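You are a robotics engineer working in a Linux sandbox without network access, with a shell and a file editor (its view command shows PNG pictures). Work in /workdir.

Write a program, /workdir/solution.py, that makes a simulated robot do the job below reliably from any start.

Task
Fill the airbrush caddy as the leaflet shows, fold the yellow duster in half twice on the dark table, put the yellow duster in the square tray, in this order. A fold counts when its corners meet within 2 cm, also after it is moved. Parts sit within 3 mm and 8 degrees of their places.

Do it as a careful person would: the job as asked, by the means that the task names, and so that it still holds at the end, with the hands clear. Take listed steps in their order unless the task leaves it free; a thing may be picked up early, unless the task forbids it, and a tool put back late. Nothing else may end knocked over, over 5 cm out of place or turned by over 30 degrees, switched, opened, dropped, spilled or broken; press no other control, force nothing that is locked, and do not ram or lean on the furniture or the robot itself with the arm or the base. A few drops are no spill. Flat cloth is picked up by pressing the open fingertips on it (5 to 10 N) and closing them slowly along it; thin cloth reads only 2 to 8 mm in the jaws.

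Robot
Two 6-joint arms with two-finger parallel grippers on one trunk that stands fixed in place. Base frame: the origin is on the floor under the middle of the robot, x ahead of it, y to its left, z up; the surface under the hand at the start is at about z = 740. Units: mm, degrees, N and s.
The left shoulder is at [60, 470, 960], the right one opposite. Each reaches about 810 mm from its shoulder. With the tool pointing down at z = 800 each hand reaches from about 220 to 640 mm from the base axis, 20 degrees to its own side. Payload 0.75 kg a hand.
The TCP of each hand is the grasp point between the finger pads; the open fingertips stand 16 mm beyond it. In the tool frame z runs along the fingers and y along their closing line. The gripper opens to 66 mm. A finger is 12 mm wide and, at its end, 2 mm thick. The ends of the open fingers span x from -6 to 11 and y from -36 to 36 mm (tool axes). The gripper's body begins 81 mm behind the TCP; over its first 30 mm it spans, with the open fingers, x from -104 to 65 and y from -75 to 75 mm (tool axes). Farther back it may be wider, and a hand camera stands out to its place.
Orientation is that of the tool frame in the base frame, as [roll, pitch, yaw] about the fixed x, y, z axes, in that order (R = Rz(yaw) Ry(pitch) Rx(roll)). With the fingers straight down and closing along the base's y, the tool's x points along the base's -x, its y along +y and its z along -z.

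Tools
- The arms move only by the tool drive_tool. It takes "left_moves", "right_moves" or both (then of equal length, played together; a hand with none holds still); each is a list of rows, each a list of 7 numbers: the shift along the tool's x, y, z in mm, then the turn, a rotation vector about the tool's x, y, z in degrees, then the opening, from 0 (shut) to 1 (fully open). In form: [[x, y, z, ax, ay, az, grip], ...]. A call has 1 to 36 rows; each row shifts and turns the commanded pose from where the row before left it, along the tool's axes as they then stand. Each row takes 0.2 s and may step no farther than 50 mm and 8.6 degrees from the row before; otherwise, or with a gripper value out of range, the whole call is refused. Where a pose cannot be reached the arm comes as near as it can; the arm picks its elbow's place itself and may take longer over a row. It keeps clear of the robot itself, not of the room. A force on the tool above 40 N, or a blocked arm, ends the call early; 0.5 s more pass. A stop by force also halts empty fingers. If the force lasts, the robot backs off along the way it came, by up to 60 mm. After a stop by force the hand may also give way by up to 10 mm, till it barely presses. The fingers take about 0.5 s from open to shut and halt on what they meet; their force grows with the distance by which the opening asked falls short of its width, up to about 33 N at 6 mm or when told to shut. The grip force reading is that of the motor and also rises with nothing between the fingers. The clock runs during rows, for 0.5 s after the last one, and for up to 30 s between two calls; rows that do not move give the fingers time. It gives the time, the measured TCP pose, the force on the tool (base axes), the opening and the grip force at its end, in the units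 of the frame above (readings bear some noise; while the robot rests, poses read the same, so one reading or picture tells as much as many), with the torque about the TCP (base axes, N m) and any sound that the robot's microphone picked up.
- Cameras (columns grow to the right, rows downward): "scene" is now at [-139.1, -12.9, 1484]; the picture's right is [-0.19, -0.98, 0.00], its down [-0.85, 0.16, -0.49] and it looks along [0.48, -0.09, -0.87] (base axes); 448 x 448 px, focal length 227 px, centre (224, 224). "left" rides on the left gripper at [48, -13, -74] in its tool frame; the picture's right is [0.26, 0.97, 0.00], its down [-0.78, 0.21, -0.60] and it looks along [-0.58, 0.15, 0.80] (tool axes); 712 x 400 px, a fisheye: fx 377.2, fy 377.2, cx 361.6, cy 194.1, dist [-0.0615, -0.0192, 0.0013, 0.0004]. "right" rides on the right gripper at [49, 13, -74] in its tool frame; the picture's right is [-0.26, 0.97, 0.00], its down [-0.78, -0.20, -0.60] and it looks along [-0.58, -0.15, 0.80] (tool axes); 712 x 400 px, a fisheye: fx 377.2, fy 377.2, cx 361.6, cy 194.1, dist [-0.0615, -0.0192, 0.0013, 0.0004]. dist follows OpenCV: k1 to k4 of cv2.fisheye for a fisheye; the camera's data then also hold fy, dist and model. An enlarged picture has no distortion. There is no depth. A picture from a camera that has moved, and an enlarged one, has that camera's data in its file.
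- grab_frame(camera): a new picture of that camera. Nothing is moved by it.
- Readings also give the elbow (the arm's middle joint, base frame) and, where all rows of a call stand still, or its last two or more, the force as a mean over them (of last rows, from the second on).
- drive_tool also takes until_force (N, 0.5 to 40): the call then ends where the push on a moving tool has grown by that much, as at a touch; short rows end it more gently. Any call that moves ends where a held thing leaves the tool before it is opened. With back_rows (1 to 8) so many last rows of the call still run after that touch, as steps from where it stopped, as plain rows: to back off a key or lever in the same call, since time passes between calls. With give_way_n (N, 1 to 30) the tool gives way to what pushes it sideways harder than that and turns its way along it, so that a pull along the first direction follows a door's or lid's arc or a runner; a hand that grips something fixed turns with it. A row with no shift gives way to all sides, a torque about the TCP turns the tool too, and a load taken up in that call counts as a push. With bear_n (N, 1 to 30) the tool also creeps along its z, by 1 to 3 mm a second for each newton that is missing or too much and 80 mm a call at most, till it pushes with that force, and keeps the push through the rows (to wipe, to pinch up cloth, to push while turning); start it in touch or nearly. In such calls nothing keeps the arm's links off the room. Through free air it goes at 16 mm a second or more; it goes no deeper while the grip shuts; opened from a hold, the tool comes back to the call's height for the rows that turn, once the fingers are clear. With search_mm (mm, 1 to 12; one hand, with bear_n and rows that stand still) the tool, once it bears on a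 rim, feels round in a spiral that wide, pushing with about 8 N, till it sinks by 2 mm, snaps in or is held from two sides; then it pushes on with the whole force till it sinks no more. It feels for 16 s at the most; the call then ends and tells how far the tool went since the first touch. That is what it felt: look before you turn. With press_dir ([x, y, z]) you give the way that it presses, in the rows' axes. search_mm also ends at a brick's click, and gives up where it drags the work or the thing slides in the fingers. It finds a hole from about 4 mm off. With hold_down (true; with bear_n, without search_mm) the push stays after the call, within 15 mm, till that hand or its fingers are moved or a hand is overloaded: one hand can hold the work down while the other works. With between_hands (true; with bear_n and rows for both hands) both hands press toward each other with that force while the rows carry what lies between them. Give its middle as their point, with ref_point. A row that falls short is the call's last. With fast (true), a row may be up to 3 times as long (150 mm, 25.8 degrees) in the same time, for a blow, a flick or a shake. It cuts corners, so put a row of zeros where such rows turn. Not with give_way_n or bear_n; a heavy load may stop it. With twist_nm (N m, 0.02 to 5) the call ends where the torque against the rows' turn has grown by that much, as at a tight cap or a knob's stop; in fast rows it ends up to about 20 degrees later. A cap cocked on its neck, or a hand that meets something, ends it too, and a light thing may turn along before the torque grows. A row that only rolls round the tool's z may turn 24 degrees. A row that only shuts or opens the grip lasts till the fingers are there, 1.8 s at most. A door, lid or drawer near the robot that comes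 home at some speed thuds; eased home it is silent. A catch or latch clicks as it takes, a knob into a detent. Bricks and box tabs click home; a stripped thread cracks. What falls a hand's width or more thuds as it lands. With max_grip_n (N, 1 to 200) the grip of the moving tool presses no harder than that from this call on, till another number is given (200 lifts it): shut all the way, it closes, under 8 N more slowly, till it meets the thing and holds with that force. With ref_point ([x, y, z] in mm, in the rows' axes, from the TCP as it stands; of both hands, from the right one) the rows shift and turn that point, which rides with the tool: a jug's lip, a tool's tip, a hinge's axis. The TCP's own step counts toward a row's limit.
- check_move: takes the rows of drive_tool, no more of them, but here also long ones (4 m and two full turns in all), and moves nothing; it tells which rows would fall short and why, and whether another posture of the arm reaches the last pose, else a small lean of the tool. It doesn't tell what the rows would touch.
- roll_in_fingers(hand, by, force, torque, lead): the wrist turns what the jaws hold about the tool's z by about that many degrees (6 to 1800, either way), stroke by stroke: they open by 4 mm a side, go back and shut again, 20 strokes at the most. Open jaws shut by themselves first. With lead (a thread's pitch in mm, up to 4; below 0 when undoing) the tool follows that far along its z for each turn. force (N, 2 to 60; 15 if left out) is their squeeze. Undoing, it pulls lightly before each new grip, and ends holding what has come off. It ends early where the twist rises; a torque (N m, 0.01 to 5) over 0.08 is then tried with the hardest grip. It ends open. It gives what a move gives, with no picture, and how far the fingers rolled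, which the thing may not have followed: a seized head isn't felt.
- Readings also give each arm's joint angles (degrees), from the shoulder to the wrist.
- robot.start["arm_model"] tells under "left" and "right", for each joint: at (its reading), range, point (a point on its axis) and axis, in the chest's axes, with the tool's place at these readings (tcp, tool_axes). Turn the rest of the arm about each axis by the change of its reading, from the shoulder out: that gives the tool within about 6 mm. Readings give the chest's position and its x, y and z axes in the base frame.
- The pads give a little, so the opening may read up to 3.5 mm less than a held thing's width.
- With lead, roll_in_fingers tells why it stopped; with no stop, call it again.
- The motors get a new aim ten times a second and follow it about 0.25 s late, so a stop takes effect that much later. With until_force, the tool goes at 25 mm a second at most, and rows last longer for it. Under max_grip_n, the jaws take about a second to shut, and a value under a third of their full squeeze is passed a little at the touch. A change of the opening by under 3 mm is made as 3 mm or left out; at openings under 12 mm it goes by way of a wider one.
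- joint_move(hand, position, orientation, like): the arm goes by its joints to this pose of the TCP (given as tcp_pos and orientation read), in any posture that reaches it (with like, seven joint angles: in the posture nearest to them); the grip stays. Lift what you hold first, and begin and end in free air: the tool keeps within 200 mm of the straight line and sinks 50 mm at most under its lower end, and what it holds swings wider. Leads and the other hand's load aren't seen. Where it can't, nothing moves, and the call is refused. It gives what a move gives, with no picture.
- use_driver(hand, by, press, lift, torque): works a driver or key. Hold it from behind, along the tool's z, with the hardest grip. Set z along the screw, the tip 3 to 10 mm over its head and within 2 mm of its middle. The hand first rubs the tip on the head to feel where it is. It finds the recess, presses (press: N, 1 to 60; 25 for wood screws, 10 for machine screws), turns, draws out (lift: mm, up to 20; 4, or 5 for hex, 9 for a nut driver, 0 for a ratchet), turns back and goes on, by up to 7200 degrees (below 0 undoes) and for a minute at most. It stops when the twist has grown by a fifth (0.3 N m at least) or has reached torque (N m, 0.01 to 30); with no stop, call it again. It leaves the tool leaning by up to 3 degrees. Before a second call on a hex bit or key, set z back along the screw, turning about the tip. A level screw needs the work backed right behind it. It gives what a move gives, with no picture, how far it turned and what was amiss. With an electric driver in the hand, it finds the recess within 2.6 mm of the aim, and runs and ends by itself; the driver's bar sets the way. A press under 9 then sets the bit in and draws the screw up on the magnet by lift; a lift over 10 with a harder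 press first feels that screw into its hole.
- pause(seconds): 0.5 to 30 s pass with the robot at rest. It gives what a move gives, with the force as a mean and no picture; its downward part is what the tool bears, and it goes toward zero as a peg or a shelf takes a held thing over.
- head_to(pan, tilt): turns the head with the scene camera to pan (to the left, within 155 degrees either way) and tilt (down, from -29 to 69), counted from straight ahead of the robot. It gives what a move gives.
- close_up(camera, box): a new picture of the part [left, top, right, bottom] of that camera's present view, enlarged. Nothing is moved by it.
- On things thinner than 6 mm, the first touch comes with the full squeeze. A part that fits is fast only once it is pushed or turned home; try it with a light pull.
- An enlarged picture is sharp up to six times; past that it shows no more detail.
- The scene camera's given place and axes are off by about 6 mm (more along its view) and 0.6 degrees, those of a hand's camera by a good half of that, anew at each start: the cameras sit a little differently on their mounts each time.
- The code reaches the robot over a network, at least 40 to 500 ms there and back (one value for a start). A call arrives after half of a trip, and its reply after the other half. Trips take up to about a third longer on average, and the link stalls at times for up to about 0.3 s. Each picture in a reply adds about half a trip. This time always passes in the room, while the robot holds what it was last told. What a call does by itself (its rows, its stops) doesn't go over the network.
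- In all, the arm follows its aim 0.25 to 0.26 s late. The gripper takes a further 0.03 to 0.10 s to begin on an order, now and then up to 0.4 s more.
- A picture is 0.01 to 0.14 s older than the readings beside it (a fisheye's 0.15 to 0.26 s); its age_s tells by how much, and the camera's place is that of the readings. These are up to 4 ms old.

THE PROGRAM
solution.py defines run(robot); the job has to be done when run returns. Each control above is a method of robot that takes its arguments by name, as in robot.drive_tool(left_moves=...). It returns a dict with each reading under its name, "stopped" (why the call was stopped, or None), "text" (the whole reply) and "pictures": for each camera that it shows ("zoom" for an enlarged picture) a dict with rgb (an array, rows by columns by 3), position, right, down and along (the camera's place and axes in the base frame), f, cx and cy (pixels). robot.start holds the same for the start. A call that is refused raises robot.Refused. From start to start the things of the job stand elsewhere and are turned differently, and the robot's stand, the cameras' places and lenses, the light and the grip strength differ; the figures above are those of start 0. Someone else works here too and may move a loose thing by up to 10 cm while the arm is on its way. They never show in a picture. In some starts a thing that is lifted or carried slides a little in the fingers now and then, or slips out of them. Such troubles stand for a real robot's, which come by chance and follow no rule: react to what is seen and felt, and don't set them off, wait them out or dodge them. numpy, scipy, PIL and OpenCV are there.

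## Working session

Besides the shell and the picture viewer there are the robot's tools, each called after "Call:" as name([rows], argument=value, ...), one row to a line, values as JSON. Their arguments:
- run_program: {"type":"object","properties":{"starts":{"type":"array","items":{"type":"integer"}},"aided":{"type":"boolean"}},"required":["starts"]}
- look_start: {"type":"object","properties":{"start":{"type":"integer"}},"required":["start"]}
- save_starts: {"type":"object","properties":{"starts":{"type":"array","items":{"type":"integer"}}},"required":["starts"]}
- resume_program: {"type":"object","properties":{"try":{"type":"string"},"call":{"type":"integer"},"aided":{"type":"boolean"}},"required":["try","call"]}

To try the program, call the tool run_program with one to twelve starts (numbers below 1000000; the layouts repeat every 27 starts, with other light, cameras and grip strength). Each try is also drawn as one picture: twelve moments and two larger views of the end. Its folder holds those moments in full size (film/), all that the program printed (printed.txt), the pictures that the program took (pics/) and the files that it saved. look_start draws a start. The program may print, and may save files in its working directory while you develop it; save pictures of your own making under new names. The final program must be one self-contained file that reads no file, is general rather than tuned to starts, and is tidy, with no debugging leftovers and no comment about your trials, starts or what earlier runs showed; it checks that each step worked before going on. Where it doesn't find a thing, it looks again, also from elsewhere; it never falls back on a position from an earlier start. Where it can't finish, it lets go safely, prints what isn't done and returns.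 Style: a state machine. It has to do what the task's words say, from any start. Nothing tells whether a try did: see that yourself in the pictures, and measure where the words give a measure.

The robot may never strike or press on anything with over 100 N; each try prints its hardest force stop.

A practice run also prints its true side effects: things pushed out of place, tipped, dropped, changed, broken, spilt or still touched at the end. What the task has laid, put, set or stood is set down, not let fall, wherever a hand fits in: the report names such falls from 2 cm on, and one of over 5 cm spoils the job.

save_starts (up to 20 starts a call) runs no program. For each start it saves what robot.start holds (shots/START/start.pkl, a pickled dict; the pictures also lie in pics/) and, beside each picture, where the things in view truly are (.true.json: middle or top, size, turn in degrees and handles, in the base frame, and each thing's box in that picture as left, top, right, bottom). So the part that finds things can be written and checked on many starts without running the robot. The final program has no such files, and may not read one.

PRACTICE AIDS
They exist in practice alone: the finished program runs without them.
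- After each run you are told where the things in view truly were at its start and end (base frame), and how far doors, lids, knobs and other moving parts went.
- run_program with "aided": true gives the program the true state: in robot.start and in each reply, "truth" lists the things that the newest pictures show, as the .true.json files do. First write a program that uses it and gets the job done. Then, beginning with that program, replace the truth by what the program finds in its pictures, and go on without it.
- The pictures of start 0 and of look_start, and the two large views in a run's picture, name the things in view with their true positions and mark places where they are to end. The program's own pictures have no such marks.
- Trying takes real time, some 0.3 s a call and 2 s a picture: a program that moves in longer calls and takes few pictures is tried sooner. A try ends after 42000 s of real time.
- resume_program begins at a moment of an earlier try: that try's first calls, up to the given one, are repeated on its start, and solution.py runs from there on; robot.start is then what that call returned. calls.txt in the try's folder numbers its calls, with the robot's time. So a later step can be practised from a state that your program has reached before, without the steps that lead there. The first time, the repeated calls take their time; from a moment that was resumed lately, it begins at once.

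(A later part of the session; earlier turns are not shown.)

Call:
run_program(starts=[999,1027,1055,1083,1112,1141,1169,1198,1228,1259,1294,1317], aided=true)

```text
start 999: the program ran to its end; ended at 920 s after 491 calls; force stops 1, the hardest at 40 N; side effects: none; picture: runs/023_start999/film.png
truly, at the start (base frame, mm): airbrush middle [317.0, 130.0, 756.0], turned -90.0 degrees; red paint bottle middle [449.0, 233.0, 781.0], turned 158.0 degrees; yellow paint bottle middle [312.0, -1.0, 781.0], turned 14.0 degrees; blue paint bottle middle [399.0, -141.0, 772.0], turned 3.0 degrees; green paint bottle middle [458.0, 307.0, 771.0], turned -106.0 degrees; cleaner bottle middle [391.0, 164.0, 784.0], turned -75.0 degrees; large colour cup middle [366.0, 322.0, 753.0], turned -6.0 degrees; small colour cup middle [342.0, 232.0, 763.0], turned 159.0 degrees; moisture trap middle [533.0, -3.0, 772.0], turned -95.0 degrees; brass hose coupler middle [263.0, 286.0, 755.0], turned -59.0 degrees; nozzle pot middle [499.0, -94.0, 755.0], turned 35.0 degrees; needle oil bottle middle [383.0, 215.0, 771.0], turned 180.0 degrees; yellow duster middle [422.0, -173.0, 741.0], its own corners [[555.0, -310.0, 741.0], [559.0, -49.0, 741.0], [296.0, -42.0, 741.0], [292.0, -303.0, 741.0]], 100% lying open; dark table top [500.0, -150.0, 740.0], turned -90.0 degrees; square tray top [421.0, -445.0, 744.0], turned 90.0 degrees; caddy leaflet middle [657.0, -255.0, 885.0], turned -91.0 degrees
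truly, at the end (base frame, mm): airbrush middle [501.0, 139.0, 765.0], turned -90.0 degrees; red paint bottle middle [600.0, 184.0, 790.0], turned 149.0 degrees; yellow paint bottle middle [602.0, 135.0, 790.0], turned 54.0 degrees; blue paint bottle middle [601.0, 89.0, 790.0], turned 43.0 degrees; green paint bottle middle [602.0, 41.0, 790.0], turned 21.0 degrees; cleaner bottle middle [601.0, 233.0, 793.0], turned -55.0 degrees; large colour cup middle [554.0, 239.0, 774.0], turned 36.0 degrees; small colour cup middle [556.0, 194.0, 772.0], turned 139.0 degrees; moisture trap middle [555.0, 155.0, 781.0], turned -25.0 degrees; brass hose coupler middle [556.0, 115.0, 774.0], turned -17.0 degrees; nozzle pot middle [555.0, 78.0, 773.0], turned 83.0 degrees; needle oil bottle middle [556.0, 38.0, 780.0], turned -11.0 degrees; yellow duster middle [455.0, -33.0, 753.0], its own corners [[485.0, -14.0, 741.0], [420.0, 29.0, 755.0], [433.0, 38.0, 766.0], [484.0, -21.0, 746.0]], 29% lying open; dark table top [500.0, -150.0, 740.0], turned -90.0 degrees; square tray top [421.0, -445.0, 744.0], turned 90.0 degrees; square tray middle [421.0, -445.0, 751.0], turned -90.0 degrees
Not done: the duster is rumpled

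start 1027: the program ran to its end; ended at 966 s after 534 calls; force stops 0; side effects: none; picture: runs/023_start1027/film.png
truly, at the start (base frame, mm): airbrush middle [367.0, 180.0, 756.0], turned -90.0 degrees; red paint bottle middle [316.0, 195.0, 771.0], turned 13.0 degrees; yellow paint bottle middle [316.0, 246.0, 771.0], turned 88.0 degrees; blue paint bottle middle [476.0, -34.0, 772.0], turned 122.0 degrees; green paint bottle middle [444.0, 105.0, 781.0], turned -148.0 degrees; cleaner bottle middle [377.0, 46.0, 784.0], turned 100.0 degrees; large colour cup middle [419.0, -16.0, 756.0], turned -78.0 degrees; small colour cup middle [384.0, 356.0, 753.0], turned -165.0 degrees; moisture trap middle [456.0, 150.0, 772.0], turned -75.0 degrees; brass hose coupler middle [429.0, 13.0, 748.0], turned -12.0 degrees; nozzle pot middle [570.0, 43.0, 764.0], turned -48.0 degrees; yellow duster middle [472.0, -124.0, 741.0], its own corners [[605.0, -260.0, 741.0], [609.0, 0.0, 741.0], [346.0, 7.0, 741.0], [342.0, -253.0, 741.0]], 100% lying open; dark table top [550.0, -100.0, 740.0], turned -90.0 degrees; square tray top [471.0, -395.0, 744.0], turned 90.0 degrees; square tray middle [471.0, -395.0, 751.0], turned -90.0 degrees; caddy leaflet middle [689.0, -212.0, 885.0], turned -91.0 degrees
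truly, at the end (base frame, mm): airbrush middle [551.0, 189.0, 765.0], turned -90.0 degrees; red paint bottle middle [316.0, 195.0, 771.0], turned 13.0 degrees; yellow paint bottle middle [651.0, 186.0, 790.0], turned -141.0 degrees; blue paint bottle middle [651.0, 138.0, 790.0], turned 162.0 degrees; green paint bottle middle [650.0, 91.0, 790.0], turned 1.0 degrees; cleaner bottle middle [652.0, 284.0, 793.0], turned 129.0 degrees; large colour cup middle [606.0, 285.0, 778.0], turned -38.0 degrees; small colour cup middle [605.0, 245.0, 772.0], turned 154.0 degrees; moisture trap middle [604.0, 206.0, 781.0], turned -55.0 degrees; brass hose coupler middle [605.0, 165.0, 774.0], turned 144.0 degrees; nozzle pot middle [604.0, 128.0, 773.0], turned -117.0 degrees; yellow duster middle [469.0, -398.0, 751.0], its own corners [[531.0, -340.0, 745.0], [478.0, -351.0, 758.0], [501.0, -335.0, 776.0], [531.0, -342.0, 753.0]], 24% lying open; dark table top [550.0, -100.0, 740.0], turned -90.0 degrees; square tray top [471.0, -395.0, 744.0], turned 90.0 degrees; square tray middle [471.0, -395.0, 751.0], turned -90.0 degrees
Not done: the large colour cup is not in the caddy; the red paint bottle is not in the caddy

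start 1055: the program ran to its end; ended at 500 s after 238 calls; force stops 0; side effects: none; picture: runs/023_start1055/film.png
truly, at the start (base frame, mm): airbrush middle [367.0, 230.0, 756.0], turned -90.0 degrees; red paint bottle middle [319.0, 181.0, 771.0], turned 84.0 degrees; yellow paint bottle middle [432.0, 212.0, 781.0], turned 35.0 degrees; blue paint bottle middle [471.0, 9.0, 772.0], turned -12.0 degrees; green paint bottle middle [334.0, 402.0, 771.0], turned -67.0 degrees; cleaner bottle middle [559.0, 452.0, 755.0], turned 0.0 degrees; large colour cup middle [427.0, -1.0, 756.0], turned 179.0 degrees; small colour cup middle [387.0, 380.0, 763.0], turned -174.0 degrees; moisture trap middle [491.0, 156.0, 772.0], turned 22.0 degrees; brass hose coupler middle [478.0, 200.0, 765.0], turned 162.0 degrees; nozzle pot middle [383.0, 59.0, 750.0], turned -178.0 degrees; needle oil bottle middle [319.0, 356.0, 761.0], turned 18.0 degrees; yellow duster middle [472.0, -74.0, 741.0], its own corners [[605.0, -210.0, 741.0], [609.0, 50.0, 741.0], [346.0, 57.0, 741.0], [342.0, -203.0, 741.0]], 100% lying open; dark table top [550.0, -50.0, 740.0], turned -90.0 degrees; square tray top [471.0, -345.0, 744.0], turned 90.0 degrees; airbrush project board middle [511.0, 240.0, 745.0], turned -90.0 degrees
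truly, at the end (base frame, mm): airbrush middle [546.0, 239.0, 765.0], turned -88.0 degrees; red paint bottle middle [319.0, 181.0, 771.0], turned 84.0 degrees; yellow paint bottle middle [432.0, 212.0, 781.0], turned 35.0 degrees; blue paint bottle middle [471.0, 9.0, 772.0], turned -12.0 degrees; green paint bottle middle [334.0, 402.0, 771.0], turned -67.0 degrees; cleaner bottle middle [649.0, 299.0, 786.0], turned 9.0 degrees; large colour cup middle [599.0, 339.0, 774.0], turned -169.0 degrees; small colour cup middle [600.0, 295.0, 772.0], turned 148.0 degrees; moisture trap middle [601.0, 256.0, 781.0], turned 42.0 degrees; brass hose coupler middle [602.0, 216.0, 774.0], turned 151.0 degrees; nozzle pot middle [603.0, 178.0, 773.0], turned -53.0 degrees; needle oil bottle middle [603.0, 139.0, 780.0], turned -131.0 degrees; yellow duster middle [472.0, -74.0, 741.0], its own corners [[605.0, -210.0, 741.0], [609.0, 50.0, 741.0], [347.0, 58.0, 741.0], [342.0, -203.0, 741.0]], 100% lying open; dark table top [550.0, -50.0, 740.0], turned -90.0 degrees; square tray top [471.0, -345.0, 744.0], turned 90.0 degrees; square tray middle [471.0, -345.0, 751.0], turned -90.0 degrees
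Not done: no place to put the cleaner bottle down; the cleaner bottle is not in the caddy; the green paint bottle is not in the caddy; the blue paint bottle is not in the caddy; the yellow paint bottle is not in the caddy; the red paint bottle is not in the caddy

start 1083: the program ran to its end; ended at 1076 s after 506 calls; force stops 0; side effects: none; picture: runs/023_start1083/film.png
truly, at the start (base frame, mm): airbrush middle [342.0, 180.0, 756.0], turned -97.0 degrees; red paint bottle middle [504.0, -108.0, 772.0], turned 118.0 degrees; yellow paint bottle middle [496.0, 88.0, 781.0], turned 78.0 degrees; blue paint bottle middle [468.0, 14.0, 781.0], turned -123.0 degrees; green paint bottle middle [348.0, 11.0, 781.0], turned -152.0 degrees; cleaner bottle middle [342.0, -49.0, 775.0], turned -89.0 degrees; large colour cup middle [475.0, 307.0, 758.0], turned -17.0 degrees; small colour cup middle [407.0, 123.0, 763.0], turned -8.0 degrees; moisture trap middle [488.0, 134.0, 772.0], turned -47.0 degrees; brass hose coupler middle [425.0, 196.0, 765.0], turned 23.0 degrees; nozzle pot middle [444.0, -72.0, 755.0], turned -129.0 degrees; needle oil bottle middle [318.0, 76.0, 761.0], turned 23.0 degrees; yellow duster middle [472.0, -174.0, 741.0], its own corners [[605.0, -310.0, 741.0], [609.0, -50.0, 741.0], [346.0, -43.0, 741.0], [342.0, -303.0, 741.0]], 100% lying open; dark table top [550.0, -150.0, 740.0], turned -90.0 degrees; square tray top [471.0, -445.0, 744.0], turned 90.0 degrees; airbrush project board middle [511.0, 140.0, 745.0], turned -90.0 degrees
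truly, at the end (base frame, mm): airbrush middle [552.0, 139.0, 765.0], turned -91.0 degrees; red paint bottle middle [652.0, 183.0, 790.0], turned -167.0 degrees; yellow paint bottle middle [496.0, 88.0, 781.0], turned 78.0 degrees; blue paint bottle middle [468.0, 14.0, 781.0], turned -123.0 degrees; green paint bottle middle [348.0, 11.0, 781.0], turned -152.0 degrees; cleaner bottle middle [651.0, 234.0, 793.0], turned -29.0 degrees; large colour cup middle [605.0, 238.0, 774.0], turned -130.0 degrees; small colour cup middle [606.0, 194.0, 772.0], turned -8.0 degrees; moisture trap middle [605.0, 155.0, 781.0], turned -37.0 degrees; brass hose coupler middle [381.0, 173.0, 757.0], turned 61.0 degrees; nozzle pot middle [605.0, 78.0, 773.0], turned 54.0 degrees; needle oil bottle middle [606.0, 38.0, 780.0], turned 163.0 degrees; yellow duster middle [456.0, -82.0, 743.0], its own corners [[584.0, -13.0, 741.0], [325.0, -30.0, 741.0], [332.0, -29.0, 752.0], [587.0, -22.0, 754.0]], 52% lying open; dark table top [550.0, -150.0, 740.0], turned -90.0 degrees; square tray top [471.0, -445.0, 744.0], turned 90.0 degrees; airbrush caddy middle [603.0, 140.0, 760.0], turned -90.0 degrees
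Not done: the move was stopped: a pose was not reached; the brass hose coupler is not in the caddy; the green paint bottle is not in the caddy; the blue paint bottle is not in the caddy; the yellow paint bottle is not in the caddy; the move was stopped: a pose was not reached; the brass hose coupler is not in the caddy; the green paint bottle is not in the caddy; the blue paint bottle is not in the caddy; the yellow paint bottle is not in the caddy; the move was stopped: a pose was not reached; the brass hose coupler is not in the caddy; the green paint bottle is not in the caddy; the blue paint bottle is not in the caddy; the yellow paint bottle is not in the caddy; the move was stopped: a pose was not reached; the brass hose coupler is not in the caddy; the green paint bottle is not in the caddy; the blue paint bottle is not in the caddy; the yellow paint bottle is not in the caddy; the move was stopped: a pose was not reached; the brass hose coupler is not in the caddy; the green paint bottle is not in the caddy; the blue paint bottle is not in the caddy; the yellow paint bottle is not in the caddy; the move was stopped: a pose was not reached

start 1112: the program ran to its end; ended at 779 s after 456 calls; force stops 0; side effects: none; picture: runs/023_start1112/film.png
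truly, at the start (base frame, mm): airbrush middle [417.0, 280.0, 756.0], turned -90.0 degrees; red paint bottle middle [481.0, 232.0, 781.0], turned -90.0 degrees; yellow paint bottle middle [514.0, 471.0, 752.0], turned 0.0 degrees; blue paint bottle middle [514.0, 158.0, 781.0], turned -157.0 degrees; green paint bottle middle [533.0, 372.0, 781.0], turned -19.0 degrees; cleaner bottle middle [528.0, 244.0, 784.0], turned -23.0 degrees; large colour cup middle [417.0, 156.0, 765.0], turned 58.0 degrees; moisture trap middle [519.0, -6.0, 763.0], turned -55.0 degrees; brass hose coupler middle [418.0, 435.0, 765.0], turned 90.0 degrees; nozzle pot middle [366.0, 432.0, 754.0], turned 104.0 degrees; needle oil bottle middle [353.0, 299.0, 761.0], turned 44.0 degrees; yellow duster middle [522.0, -23.0, 741.0], its own corners [[655.0, -160.0, 741.0], [659.0, 101.0, 741.0], [396.0, 108.0, 741.0], [392.0, -153.0, 741.0]], 100% lying open; dark table top [599.0, 0.0, 740.0], turned -90.0 degrees; square tray top [521.0, -295.0, 744.0], turned 90.0 degrees; airbrush project board middle [561.0, 290.0, 745.0], turned -90.0 degrees; square tray middle [521.0, -295.0, 751.0], turned -90.0 degrees
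truly, at the end (base frame, mm): airbrush middle [602.0, 290.0, 765.0], turned -90.0 degrees; red paint bottle middle [701.0, 333.0, 790.0], turned -80.0 degrees; yellow paint bottle middle [701.0, 286.0, 790.0], turned -136.0 degrees; blue paint bottle middle [702.0, 239.0, 790.0], turned -49.0 degrees; green paint bottle middle [702.0, 191.0, 790.0], turned 144.0 degrees; cleaner bottle middle [702.0, 384.0, 793.0], turned -3.0 degrees; large colour cup middle [655.0, 389.0, 774.0], turned 89.0 degrees; moisture trap middle [655.0, 305.0, 781.0], turned 5.0 degrees; brass hose coupler middle [656.0, 266.0, 774.0], turned 134.0 degrees; nozzle pot middle [656.0, 228.0, 773.0], turned -137.0 degrees; needle oil bottle middle [655.0, 188.0, 780.0], turned -156.0 degrees; yellow duster middle [510.0, -83.0, 745.0], its own corners [[630.0, -28.0, 741.0], [381.0, -36.0, 741.0], [383.0, -78.0, 749.0], [627.0, -118.0, 741.0]], 44% lying open; dark table top [599.0, 0.0, 740.0], turned -90.0 degrees; square tray top [521.0, -295.0, 744.0], turned 90.0 degrees; square tray middle [521.0, -295.0, 751.0], turned -90.0 degrees
Not done: the duster is rumpled

start 1141: the program ran to its end; ended at 963 s after 552 calls; force stops 1, the hardest at 40 N; side effects: none; picture: runs/023_start1141/film.png
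truly, at the start (base frame, mm): airbrush middle [387.0, 36.0, 748.0], turned -140.0 degrees; red paint bottle middle [313.0, 197.0, 771.0], turned -145.0 degrees; yellow paint bottle middle [427.0, 422.0, 752.0], turned -171.0 degrees; blue paint bottle middle [465.0, 172.0, 781.0], turned 89.0 degrees; green paint bottle middle [376.0, 189.0, 781.0], turned 54.0 degrees; cleaner bottle middle [352.0, 329.0, 784.0], turned 166.0 degrees; large colour cup middle [585.0, -46.0, 757.0], turned -105.0 degrees; small colour cup middle [474.0, 211.0, 763.0], turned 28.0 degrees; moisture trap middle [413.0, 262.0, 772.0], turned 71.0 degrees; brass hose coupler middle [308.0, 360.0, 755.0], turned 180.0 degrees; nozzle pot middle [418.0, 209.0, 764.0], turned 82.0 degrees; needle oil bottle middle [528.0, 413.0, 749.0], turned -11.0 degrees; yellow duster middle [472.0, -74.0, 741.0], its own corners [[605.0, -210.0, 741.0], [609.0, 50.0, 741.0], [346.0, 57.0, 741.0], [342.0, -203.0, 741.0]], 100% lying open; dark table top [550.0, -50.0, 740.0], turned -90.0 degrees; square tray top [471.0, -345.0, 744.0], turned 90.0 degrees; airbrush project board middle [511.0, 240.0, 745.0], turned -90.0 degrees
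truly, at the end (base frame, mm): airbrush middle [551.0, 240.0, 765.0], turned -90.0 degrees; red paint bottle middle [651.0, 283.0, 790.0], turned -96.0 degrees; yellow paint bottle middle [652.0, 235.0, 790.0], turned 37.0 degrees; blue paint bottle middle [651.0, 189.0, 790.0], turned -148.0 degrees; green paint bottle middle [651.0, 142.0, 790.0], turned -86.0 degrees; cleaner bottle middle [652.0, 333.0, 793.0], turned -175.0 degrees; small colour cup middle [606.0, 295.0, 772.0], turned 47.0 degrees; moisture trap middle [606.0, 255.0, 781.0], turned 80.0 degrees; brass hose coupler middle [606.0, 215.0, 774.0], turned -141.0 degrees; nozzle pot middle [606.0, 177.0, 773.0], turned 56.0 degrees; needle oil bottle middle [605.0, 138.0, 780.0], turned 88.0 degrees; yellow duster middle [462.0, -337.0, 751.0], its own corners [[519.0, -275.0, 745.0], [484.0, -293.0, 771.0], [543.0, -285.0, 751.0], [519.0, -283.0, 746.0]], 28% lying open; dark table top [550.0, -50.0, 740.0], turned -90.0 degrees; square tray top [471.0, -345.0, 744.0], turned 90.0 degrees; square tray middle [471.0, -345.0, 751.0], turned -90.0 degrees

start 1169: the program ran to its end; ended at 257 s after 126 calls; force stops 0; side effects: none; picture: runs/023_start1169/film.png
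truly, at the start (base frame, mm): airbrush middle [375.0, 286.0, 749.0], turned -106.0 degrees; red paint bottle middle [473.0, 459.0, 781.0], turned 117.0 degrees; yellow paint bottle middle [490.0, 392.0, 781.0], turned 104.0 degrees; blue paint bottle middle [367.0, 432.0, 771.0], turned -125.0 degrees; green paint bottle middle [496.0, 218.0, 781.0], turned 61.0 degrees; cleaner bottle middle [451.0, 127.0, 775.0], turned -111.0 degrees; large colour cup middle [609.0, 507.0, 759.0], turned 78.0 degrees; small colour cup middle [548.0, 417.0, 763.0], turned -55.0 degrees; moisture trap middle [571.0, 115.0, 763.0], turned 170.0 degrees; brass hose coupler middle [413.0, 400.0, 765.0], turned 34.0 degrees; needle oil bottle middle [395.0, 485.0, 771.0], turned -95.0 degrees; yellow duster middle [522.0, 26.0, 741.0], its own corners [[655.0, -110.0, 741.0], [659.0, 150.0, 741.0], [396.0, 157.0, 741.0], [392.0, -103.0, 741.0]], 100% lying open; dark table top [600.0, 50.0, 740.0], turned -90.0 degrees; square tray top [521.0, -245.0, 744.0], turned 90.0 degrees; airbrush project board middle [561.0, 340.0, 745.0], turned -90.0 degrees; square tray middle [521.0, -245.0, 751.0], turned -90.0 degrees
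truly, at the end (base frame, mm): airbrush middle [602.0, 341.0, 765.0], turned -90.0 degrees; red paint bottle middle [473.0, 459.0, 781.0], turned 117.0 degrees; yellow paint bottle middle [490.0, 392.0, 781.0], turned 104.0 degrees; blue paint bottle middle [367.0, 432.0, 771.0], turned -125.0 degrees; green paint bottle middle [496.0, 218.0, 781.0], turned 61.0 degrees; cleaner bottle middle [451.0, 127.0, 775.0], turned -111.0 degrees; large colour cup middle [551.0, 420.0, 765.0], turned 70.0 degrees; small colour cup middle [657.0, 395.0, 772.0], turned 66.0 degrees; brass hose coupler middle [413.0, 400.0, 765.0], turned 34.0 degrees; nozzle pot middle [562.0, 164.0, 755.0], turned 131.0 degrees; needle oil bottle middle [395.0, 485.0, 771.0], turned -95.0 degrees; yellow duster middle [522.0, 26.0, 741.0], its own corners [[655.0, -110.0, 741.0], [659.0, 150.0, 741.0], [396.0, 157.0, 741.0], [392.0, -103.0, 741.0]], 100% lying open; dark table top [600.0, 50.0, 740.0], turned -90.0 degrees; square tray top [521.0, -245.0, 744.0], turned 90.0 degrees; airbrush project board middle [561.0, 340.0, 745.0], turned -90.0 degrees
Not done: the large colour cup is not seen in the fingers; the large colour cup is not in the caddy; the needle oil bottle is not in the caddy; the nozzle pot is not in the caddy; the brass hose coupler is not in the caddy; the cleaner bottle is not in the caddy; the green paint bottle is not in the caddy; the blue paint bottle is not in the caddy; the yellow paint bottle is not in the caddy; the red paint bottle is not in the caddy

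start 1198: the program ran to its end; ended at 968 s after 511 calls; force stops 0; side effects: none; picture: runs/023_start1198/film.png
truly, at the start (base frame, mm): airbrush middle [382.0, 193.0, 756.0], turned -118.0 degrees; red paint bottle middle [507.0, 251.0, 781.0], turned 44.0 degrees; yellow paint bottle middle [602.0, 337.0, 781.0], turned -176.0 degrees; blue paint bottle middle [496.0, 127.0, 781.0], turned 51.0 degrees; green paint bottle middle [395.0, 87.0, 781.0], turned 95.0 degrees; cleaner bottle middle [460.0, 47.0, 784.0], turned 172.0 degrees; large colour cup middle [542.0, 115.0, 765.0], turned -14.0 degrees; small colour cup middle [454.0, -10.0, 755.0], turned -6.0 degrees; moisture trap middle [529.0, 201.0, 772.0], turned 10.0 degrees; brass hose coupler middle [488.0, -34.0, 756.0], turned 163.0 degrees; nozzle pot middle [610.0, 24.0, 754.0], turned -1.0 degrees; needle oil bottle middle [410.0, 329.0, 771.0], turned 127.0 degrees; yellow duster middle [522.0, -124.0, 741.0], its own corners [[655.0, -260.0, 741.0], [659.0, 0.0, 741.0], [396.0, 7.0, 741.0], [392.0, -253.0, 741.0]], 100% lying open; dark table top [600.0, -100.0, 740.0], turned -90.0 degrees; square tray top [521.0, -395.0, 744.0], turned 90.0 degrees; airbrush project board middle [561.0, 190.0, 745.0], turned -90.0 degrees
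truly, at the end (base frame, mm): airbrush middle [601.0, 190.0, 765.0], turned -90.0 degrees; red paint bottle middle [507.0, 251.0, 781.0], turned 44.0 degrees; yellow paint bottle middle [602.0, 337.0, 781.0], turned -176.0 degrees; blue paint bottle middle [702.0, 139.0, 790.0], turned -39.0 degrees; green paint bottle middle [701.0, 91.0, 790.0], turned 25.0 degrees; cleaner bottle middle [702.0, 283.0, 793.0], turned 141.0 degrees; large colour cup middle [656.0, 288.0, 774.0], turned -5.0 degrees; small colour cup middle [655.0, 245.0, 772.0], turned 62.0 degrees; moisture trap middle [655.0, 205.0, 781.0], turned -60.0 degrees; nozzle pot middle [655.0, 127.0, 773.0], turned 10.0 degrees; needle oil bottle middle [655.0, 87.0, 780.0], turned -83.0 degrees; yellow duster middle [519.0, -396.0, 755.0], its own corners [[569.0, -330.0, 745.0], [504.0, -341.0, 763.0], [521.0, -405.0, 765.0], [559.0, -374.0, 748.0]], 18% lying open; dark table top [600.0, -100.0, 740.0], turned -90.0 degrees; square tray top [521.0, -395.0, 744.0], turned 90.0 degrees; square tray middle [521.0, -395.0, 751.0], turned -90.0 degrees
Not done: the yellow paint bottle is not in the caddy; the red paint bottle is not in the caddy

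start 1228: the program ran to its end; ended at 851 s after 504 calls; force stops 0; side effects: none; picture: runs/023_start1228/film.png
truly, at the start (base frame, mm): airbrush middle [367.0, 280.0, 756.0], turned -90.0 degrees; red paint bottle middle [480.0, 54.0, 772.0], turned -177.0 degrees; yellow paint bottle middle [333.0, 455.0, 771.0], turned 161.0 degrees; blue paint bottle middle [552.0, 41.0, 772.0], turned -167.0 degrees; green paint bottle middle [431.0, 348.0, 781.0], turned -90.0 degrees; cleaner bottle middle [431.0, 290.0, 784.0], turned -90.0 degrees; large colour cup middle [487.0, 279.0, 765.0], turned 79.0 degrees; small colour cup middle [402.0, 78.0, 755.0], turned -168.0 degrees; moisture trap middle [451.0, 457.0, 762.0], turned -52.0 degrees; brass hose coupler middle [430.0, 220.0, 765.0], turned 148.0 degrees; needle oil bottle middle [484.0, 216.0, 771.0], turned 166.0 degrees; yellow duster middle [472.0, -24.0, 741.0], its own corners [[605.0, -160.0, 741.0], [609.0, 100.0, 741.0], [346.0, 107.0, 741.0], [342.0, -153.0, 741.0]], 100% lying open; dark table top [550.0, 0.0, 740.0], turned -90.0 degrees; square tray top [471.0, -295.0, 744.0], turned 90.0 degrees; airbrush project board middle [511.0, 290.0, 745.0], turned -90.0 degrees; airbrush caddy middle [602.0, 290.0, 760.0], turned -90.0 degrees
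truly, at the end (base frame, mm): airbrush middle [552.0, 290.0, 765.0], turned -89.0 degrees; red paint bottle middle [652.0, 333.0, 790.0], turned -118.0 degrees; yellow paint bottle middle [651.0, 286.0, 790.0], turned -99.0 degrees; blue paint bottle middle [653.0, 238.0, 790.0], turned -168.0 degrees; green paint bottle middle [651.0, 192.0, 790.0], turned 20.0 degrees; cleaner bottle middle [653.0, 383.0, 793.0], turned -80.0 degrees; large colour cup middle [606.0, 388.0, 774.0], turned 89.0 degrees; small colour cup middle [607.0, 345.0, 772.0], turned 178.0 degrees; moisture trap middle [606.0, 305.0, 781.0], turned -62.0 degrees; brass hose coupler middle [606.0, 265.0, 774.0], turned 118.0 degrees; nozzle pot middle [629.0, 105.0, 754.0], turned 44.0 degrees; needle oil bottle middle [607.0, 187.0, 780.0], turned -175.0 degrees; yellow duster middle [446.0, -56.0, 748.0], its own corners [[512.0, -17.0, 741.0], [420.0, -127.0, 771.0], [462.0, 71.0, 749.0], [512.0, -21.0, 745.0]], 33% lying open; dark table top [550.0, 0.0, 740.0], turned -90.0 degrees; square tray top [471.0, -295.0, 744.0], turned 90.0 degrees; square tray middle [471.0, -295.0, 751.0], turned -90.0 degrees
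Not done: the duster is rumpled; the nozzle pot is not in the caddy

start 1259: the program ran to its end; ended at 1075 s after 546 calls; force stops 0; side effects: none; picture: runs/023_start1259/film.png
truly, at the start (base frame, mm): airbrush middle [377.0, 500.0, 751.0], turned 88.0 degrees; red paint bottle middle [363.0, 310.0, 771.0], turned 41.0 degrees; yellow paint bottle middle [483.0, 418.0, 781.0], turned 145.0 degrees; blue paint bottle middle [531.0, 90.0, 772.0], turned 71.0 degrees; green paint bottle middle [651.0, 121.0, 772.0], turned -70.0 degrees; cleaner bottle middle [421.0, 300.0, 784.0], turned -131.0 degrees; large colour cup middle [426.0, 446.0, 765.0], turned -82.0 degrees; small colour cup middle [627.0, 520.0, 748.0], turned -178.0 degrees; moisture trap middle [484.0, 222.0, 772.0], turned -13.0 degrees; brass hose coupler middle [376.0, 167.0, 747.0], turned -2.0 degrees; needle oil bottle middle [361.0, 363.0, 761.0], turned -62.0 degrees; yellow duster middle [522.0, 27.0, 741.0], its own corners [[655.0, -110.0, 741.0], [659.0, 151.0, 741.0], [396.0, 158.0, 741.0], [392.0, -103.0, 741.0]], 100% lying open; dark table top [599.0, 50.0, 740.0], turned -90.0 degrees; square tray top [521.0, -245.0, 744.0], turned 90.0 degrees; airbrush project board middle [561.0, 340.0, 745.0], turned -90.0 degrees; square tray middle [521.0, -245.0, 751.0], turned -90.0 degrees
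truly, at the end (base frame, mm): airbrush middle [604.0, 337.0, 765.0], turned -90.0 degrees; red paint bottle middle [363.0, 310.0, 771.0], turned 41.0 degrees; yellow paint bottle middle [483.0, 418.0, 781.0], turned 145.0 degrees; blue paint bottle middle [703.0, 288.0, 790.0], turned 53.0 degrees; green paint bottle middle [705.0, 240.0, 790.0], turned -56.0 degrees; cleaner bottle middle [703.0, 433.0, 793.0], turned -128.0 degrees; large colour cup middle [657.0, 437.0, 774.0], turned -81.0 degrees; small colour cup middle [625.0, 520.0, 749.0], turned -178.0 degrees; moisture trap middle [656.0, 353.0, 781.0], turned 6.0 degrees; brass hose coupler middle [658.0, 315.0, 774.0], turned -27.0 degrees; needle oil bottle middle [658.0, 237.0, 780.0], turned 38.0 degrees; yellow duster middle [506.0, -234.0, 753.0], its own corners [[562.0, -170.0, 745.0], [521.0, -186.0, 766.0], [586.0, -183.0, 745.0], [546.0, -236.0, 748.0]], 25% lying open; dark table top [599.0, 50.0, 740.0], turned -90.0 degrees; square tray top [521.0, -245.0, 744.0], turned 90.0 degrees; airbrush project board middle [561.0, 340.0, 745.0], turned -90.0 degrees
Not done: the small colour cup is not in the caddy; the green paint bottle is not in the caddy; the yellow paint bottle is not in the caddy; the red paint bottle is not in the caddy

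start 1294: the program ran to its end; ended at 930 s after 521 calls; force stops 0; side effects: none; picture: runs/023_start1294/film.png
truly, at the start (base frame, mm): airbrush middle [302.0, 326.0, 746.0], turned 95.0 degrees; red paint bottle middle [475.0, 193.0, 781.0], turned 64.0 degrees; yellow paint bottle middle [472.0, -15.0, 772.0], turned -87.0 degrees; blue paint bottle middle [362.0, 118.0, 781.0], turned -155.0 degrees; green paint bottle middle [416.0, 430.0, 752.0], turned 173.0 degrees; cleaner bottle middle [317.0, 182.0, 774.0], turned -72.0 degrees; large colour cup middle [529.0, 20.0, 756.0], turned 122.0 degrees; small colour cup middle [450.0, 409.0, 753.0], turned 41.0 degrees; moisture trap middle [425.0, 354.0, 772.0], turned 108.0 degrees; brass hose coupler middle [431.0, 225.0, 765.0], turned 178.0 degrees; nozzle pot middle [439.0, 130.0, 764.0], turned -43.0 degrees; needle oil bottle middle [489.0, 348.0, 771.0], turned -113.0 degrees; yellow duster middle [472.0, -74.0, 741.0], its own corners [[605.0, -210.0, 741.0], [609.0, 50.0, 741.0], [346.0, 57.0, 741.0], [342.0, -203.0, 741.0]], 100% lying open; dark table top [550.0, -50.0, 740.0], turned -90.0 degrees; square tray top [471.0, -345.0, 744.0], turned 90.0 degrees; airbrush project board middle [511.0, 240.0, 745.0], turned -90.0 degrees
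truly, at the end (base frame, mm): airbrush middle [302.0, 326.0, 746.0], turned 95.0 degrees; red paint bottle middle [652.0, 282.0, 790.0], turned -156.0 degrees; yellow paint bottle middle [650.0, 236.0, 790.0], turned -55.0 degrees; blue paint bottle middle [651.0, 189.0, 790.0], turned 1.0 degrees; green paint bottle middle [651.0, 142.0, 790.0], turned 112.0 degrees; cleaner bottle middle [652.0, 334.0, 793.0], turned -44.0 degrees; small colour cup middle [606.0, 294.0, 772.0], turned -19.0 degrees; moisture trap middle [605.0, 255.0, 781.0], turned 108.0 degrees; brass hose coupler middle [606.0, 215.0, 774.0], turned 158.0 degrees; nozzle pot middle [605.0, 177.0, 773.0], turned -34.0 degrees; needle oil bottle middle [605.0, 138.0, 780.0], turned -127.0 degrees; yellow duster middle [464.0, -345.0, 752.0], its own corners [[527.0, -290.0, 745.0], [443.0, -304.0, 756.0], [532.0, -276.0, 767.0], [518.0, -284.0, 751.0]], 27% lying open; dark table top [550.0, -50.0, 740.0], turned -90.0 degrees; square tray top [471.0, -345.0, 744.0], turned 90.0 degrees; square tray middle [471.0, -345.0, 751.0], turned -90.0 degrees
Not done: the airbrush is not in the caddy

start 1317: the program ran to its end; ended at 760 s after 452 calls; force stops 0; side effects: none; picture: runs/023_start1317/film.png
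truly, at the start (base frame, mm): airbrush middle [334.0, 358.0, 751.0], turned 14.0 degrees; red paint bottle middle [292.0, 48.0, 781.0], turned -133.0 degrees; yellow paint bottle middle [380.0, 257.0, 781.0], turned -73.0 degrees; blue paint bottle middle [314.0, 147.0, 781.0], turned 77.0 degrees; green paint bottle middle [492.0, 371.0, 752.0], turned 0.0 degrees; cleaner bottle middle [399.0, 126.0, 784.0], turned 5.0 degrees; large colour cup middle [505.0, -98.0, 756.0], turned -148.0 degrees; small colour cup middle [389.0, 190.0, 763.0], turned -154.0 degrees; moisture trap middle [454.0, 240.0, 772.0], turned 170.0 degrees; brass hose coupler middle [433.0, 330.0, 765.0], turned 128.0 degrees; nozzle pot middle [329.0, 234.0, 764.0], turned 174.0 degrees; needle oil bottle middle [453.0, 84.0, 771.0], turned -76.0 degrees; yellow duster middle [422.0, -124.0, 741.0], its own corners [[555.0, -260.0, 741.0], [559.0, 0.0, 741.0], [296.0, 7.0, 741.0], [292.0, -253.0, 741.0]], 100% lying open; dark table top [500.0, -100.0, 740.0], turned -90.0 degrees; square tray top [421.0, -395.0, 744.0], turned 90.0 degrees; airbrush project board middle [461.0, 190.0, 745.0], turned -90.0 degrees
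truly, at the end (base frame, mm): airbrush middle [501.0, 189.0, 765.0], turned -89.0 degrees; red paint bottle middle [601.0, 233.0, 790.0], turned -113.0 degrees; yellow paint bottle middle [602.0, 185.0, 790.0], turned -73.0 degrees; blue paint bottle middle [602.0, 138.0, 790.0], turned 107.0 degrees; green paint bottle middle [602.0, 91.0, 790.0], turned -135.0 degrees; cleaner bottle middle [601.0, 285.0, 793.0], turned 15.0 degrees; large colour cup middle [555.0, 287.0, 774.0], turned 152.0 degrees; small colour cup middle [554.0, 246.0, 772.0], turned -175.0 degrees; moisture trap middle [554.0, 205.0, 781.0], turned 170.0 degrees; brass hose coupler middle [554.0, 167.0, 774.0], turned 97.0 degrees; nozzle pot middle [556.0, 128.0, 773.0], turned -176.0 degrees; needle oil bottle middle [554.0, 89.0, 780.0], turned -76.0 degrees; yellow duster middle [413.0, -404.0, 751.0], its own corners [[477.0, -340.0, 745.0], [368.0, -383.0, 762.0], [487.0, -341.0, 757.0], [477.0, -342.0, 747.0]], 27% lying open; dark table top [500.0, -100.0, 740.0], turned -90.0 degrees; square tray top [421.0, -395.0, 744.0], turned 90.0 degrees; square tray middle [421.0, -395.0, 751.0], turned -90.0 degrees
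```

```bash
cd /workdir; for d in runs/023_*; do echo "== $d $(grep -h '] P ' $d/notes.txt | cut -d' ' -f4-)"; grep -h -E "TROUBLE|CRASH|STOPPED" $d/notes.txt | cut -c1-150; grep -h WALL $d/notes.txt | awk '{printf "%s %s %s; ", $2, $4, $5}'; echo; done
```

```text
== runs/023_start1027 {'gap': -3, 'opening': 37, 'inset': 23}
[82 172s] STOPPED stopped in row 26 (left hand): the held thing left the tool; the commanded pose is now the measured one
[82 172s] TROUBLE fill the move was stopped: stopped in row 26 (left hand): the held thing left the tool; the commanded pose is now the measured one
[111 241s] TROUBLE fill the large colour cup is not where it was seen
[126 274s] TROUBLE fill the large colour cup is not where it was seen
[141 307s] TROUBLE fill the large colour cup is not where it was seen
[201 424s] STOPPED stopped in row 4 (left hand): it sank and bears again, or is held from two sides; the commanded pose is now the measured one
[235 500s] TROUBLE fill a pose is out of reach
[244 512s] TROUBLE free_hands the brass hose coupler is not where it was expected
0s] start 00:39:59; 736s] flat 01:34:13; 845s] half 01:47:15; 924s] quarter 01:59:03; 964s] stowed 02:07:10; 964s] end 02:07:13; 
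== runs/023_start1055 {'gap': -5, 'opening': 37, 'inset': 23}
[235 490s] TROUBLE fill the cleaner bottle is not seen in the fingers
[235 490s] TROUBLE free_hands no place to put the cleaner bottle down
[235 490s] TROUBLE free_hands no place to put the cleaner bottle down
[235 490s] TROUBLE free_hands no place to put the cleaner bottle down
[235 490s] TROUBLE free_hands no place to put the cleaner bottle down
[235 490s] TROUBLE free_hands no place to put the cleaner bottle down
0s] start 00:39:59; 499s] end 01:22:16; 
== runs/023_start1083 {'gap': -3, 'opening': 32, 'inset': 17}
[160 339s] TROUBLE fill the nozzle pot is not where it was expected
[177 385s] TROUBLE fill no way to take the nozzle pot
[207 465s] TROUBLE fill the nozzle pot is not where it was expected
[267 596s] STOPPED stopped in row 4 (left hand): it sank and bears again, or is held from two sides; the commanded pose is now the measured one
[279 614s] TROUBLE fill the brass hose coupler does not go into its place
[292 639s] TROUBLE free_hands the brass hose coupler is not where it was expected
[303 664s] TROUBLE fill no way to take the brass hose coupler
[314 689s] TROUBLE fill no way to take the brass hose coupler
[419 920s] TROUBLE fold_once the duster is not in the fingers
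[483 1049s] TROUBLE fold_once the move was stopped: a pose was not reached
[485 1052s] TROUBLE free_duster the move was stopped: a pose was not reached
[487 1054s] TROUBLE free_duster the move was stopped: a pose was not reached
[489 1057s] TROUBLE free_duster the move was stopped: a pose was not reached
[491 1059s] TROUBLE free_duster the move was stopped: a pose was not reached
[493 1061s] TROUBLE free_duster the move was stopped: a pose was not reached
[494 1062s] TROUBLE finish the move was stopped: a pose was not reached
[496 1065s] TROUBLE free_duster the move was stopped: a pose was not reached
[497 1066s] TROUBLE finish the move was stopped: a pose was not reached
[499 1068s] TROUBLE free_duster the move was stopped: a pose was not reached
[500 1069s] TROUBLE finish the move was stopped: a pose was not reached
[502 1072s] TROUBLE free_duster the move was stopped: a pose was not reached
[503 1073s] TROUBLE finish the move was stopped: a pose was not reached
[505 1075s] TROUBLE free_duster the move was stopped: a pose was not reached
[506 1076s] TROUBLE finish the move was stopped: a pose was not reached
0s] start 00:40:00; 830s] flat 01:40:22; 944s] flat 01:47:36; 1076s] end 02:02:25; 
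== runs/023_start1112 {'gap': -5, 'opening': 32, 'inset': 17}
[169 296s] STOPPED stopped in row 4 (left hand): it sank and bears again, or is held from two sides; the commanded pose is now the measured one
[183 319s] TROUBLE fill the fingers do not get round the brass hose coupler
[262 446s] STOPPED stopped in row 4 (left hand): it sank and bears again, or is held from two sides; the commanded pose is now the measured one
0s] start 00:39:06; 636s] flat 01:31:07; 778s] rumpled 01:49:28; 778s] end 01:49:31; 
== runs/023_start1141 {'gap': -3, 'opening': 37, 'inset': 17}
[157 306s] STOPPED stopped in row 4 (left hand): it sank and bears again, or is held from two sides; the commanded pose is now the measured one
[191 368s] STOPPED stopped in row 4 (left hand): the force on the tool passed its limit at 40 N (the readings are from after the stop); the commanded 
0s] start 00:39:58; 692s] flat 01:33:27; 839s] half 01:48:48; 921s] quarter 01:59:52; 961s] stowed 02:04:35; 961s] end 02:04:37; 
== runs/023_start1169 {'gap': -5, 'opening': 37, 'inset': 17}
[99 219s] STOPPED stopped in row 4 (left hand): it sank and bears again, or is held from two sides; the commanded pose is now the measured one
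[113 239s] TROUBLE fill the large colour cup does not go into its place
[117 245s] TROUBLE free_hands the large colour cup is not seen in the fingers
[119 247s] TROUBLE free_hands the large colour cup is not seen in the fingers
[121 249s] TROUBLE free_hands the large colour cup is not seen in the fingers
[123 251s] TROUBLE free_hands the large colour cup is not seen in the fingers
[125 252s] TROUBLE free_hands the large colour cup is not seen in the fingers
0s] start 00:39:06; 257s] end 01:03:34; 
== runs/023_start1198 {'gap': -3, 'opening': 32, 'inset': 23}
[139 301s] STOPPED stopped in row 4 (left hand): it sank and bears again, or is held from two sides; the commanded pose is now the measured one
[213 442s] STOPPED stopped in row 4 (left hand): it sank and bears again, or is held from two sides; the commanded pose is now the measured one
[244 495s] STOPPED stopped in row 4 (left hand): it sank and bears again, or is held from two sides; the commanded pose is now the measured one
[287 568s] TROUBLE fill the fingers do not get round the blue paint bottle
0s] start 00:39:06; 663s] flat 01:33:46; 826s] half 01:51:58; 918s] quarter 02:06:46; 965s] stowed 02:13:25; 965s] end 02:13:27; 
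== runs/023_start1228 {'gap': -5, 'opening': 32, 'inset': 23}
[141 256s] TROUBLE fill the nozzle pot is not where it was seen
[155 286s] TROUBLE fill the nozzle pot is not where it was seen
[169 315s] TROUBLE fill the nozzle pot is not where it was seen
[183 344s] TROUBLE fill the nozzle pot is not where it was seen
[220 411s] STOPPED stopped in row 4 (left hand): it sank and bears again, or is held from two sides; the commanded pose is now the measured one
[268 486s] STOPPED stopped in row 4 (left hand): it sank and bears again, or is held from two sides; the commanded pose is now the measured one
[344 611s] STOPPED stopped in row 4 (left hand): it sank and bears again, or is held from two sides; the commanded pose is now the measured one
0s] start 00:39:54; 626s] flat 01:28:42; 770s] half 01:43:29; 849s] rumpled 01:56:01; 849s] end 01:56:04; 
== runs/023_start1259 {'gap': -3, 'opening': 37, 'inset': 23}
[27 76s] TROUBLE fill no way to take the airbrush
[117 260s] TROUBLE fill the move was stopped: a pose was not reached
[135 305s] TROUBLE fill the small colour cup is not where it was expected
[146 331s] TROUBLE fill the small colour cup is not where it was expected
[161 370s] TROUBLE fill the small colour cup is not where it was expected
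0s] start 00:39:04; 754s] flat 01:37:16; 914s] half 01:55:07; 1005s] quarter 02:07:27; 1028s] quarter 02:09:26; 1072s] stowed 02:15:10; 1072s] end 02:15:12; 
== runs/023_start1294 {'gap': -5, 'opening': 37, 'inset': 23}
[19 64s] TROUBLE fill no way to take the airbrush
[29 102s] TROUBLE fill no way to take the airbrush
[40 139s] TROUBLE fill no way to take the airbrush
[50 175s] TROUBLE fill no way to take the airbrush
[255 531s] STOPPED stopped in row 4 (left hand): it sank and bears again, or is held from two sides; the commanded pose is now the measured one
[422 794s] TROUBLE fold_again the duster is not in the fingers
0s] start 00:39:01; 629s] flat 01:30:27; 770s] half 01:46:20; 815s] half 01:50:09; 891s] quarter 02:02:10; 930s] stowed 02:07:12; 930s] end 02:07:13; 
== runs/023_start1317 {'gap': -3, 'opening': 32, 'inset': 17}
0s] start 00:39:56; 490s] flat 01:20:29; 644s] half 01:35:51; 720s] quarter 01:47:18; 759s] stowed 01:53:47; 759s] end 01:53:49; 
== runs/023_start999 {'gap': -5, 'opening': 32, 'inset': 23}
[25 82s] STOPPED stopped in row 3 (left hand): the force on the tool passed its limit at 40 N (the readings are from after the stop); the commanded po
[25 82s] TROUBLE fill the move was stopped: stopped in row 3 (left hand): the force on the tool passed its limit at 40 N (the readings are from after 
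[100 231s] TROUBLE fill the large colour cup is not where it was expected
[115 262s] TROUBLE fill the large colour cup is not where it was expected
0s] start 00:39:06; 666s] flat 01:31:35; 832s] half 01:48:31; 917s] rumpled 02:03:30; 917s] end 02:03:34; 
```

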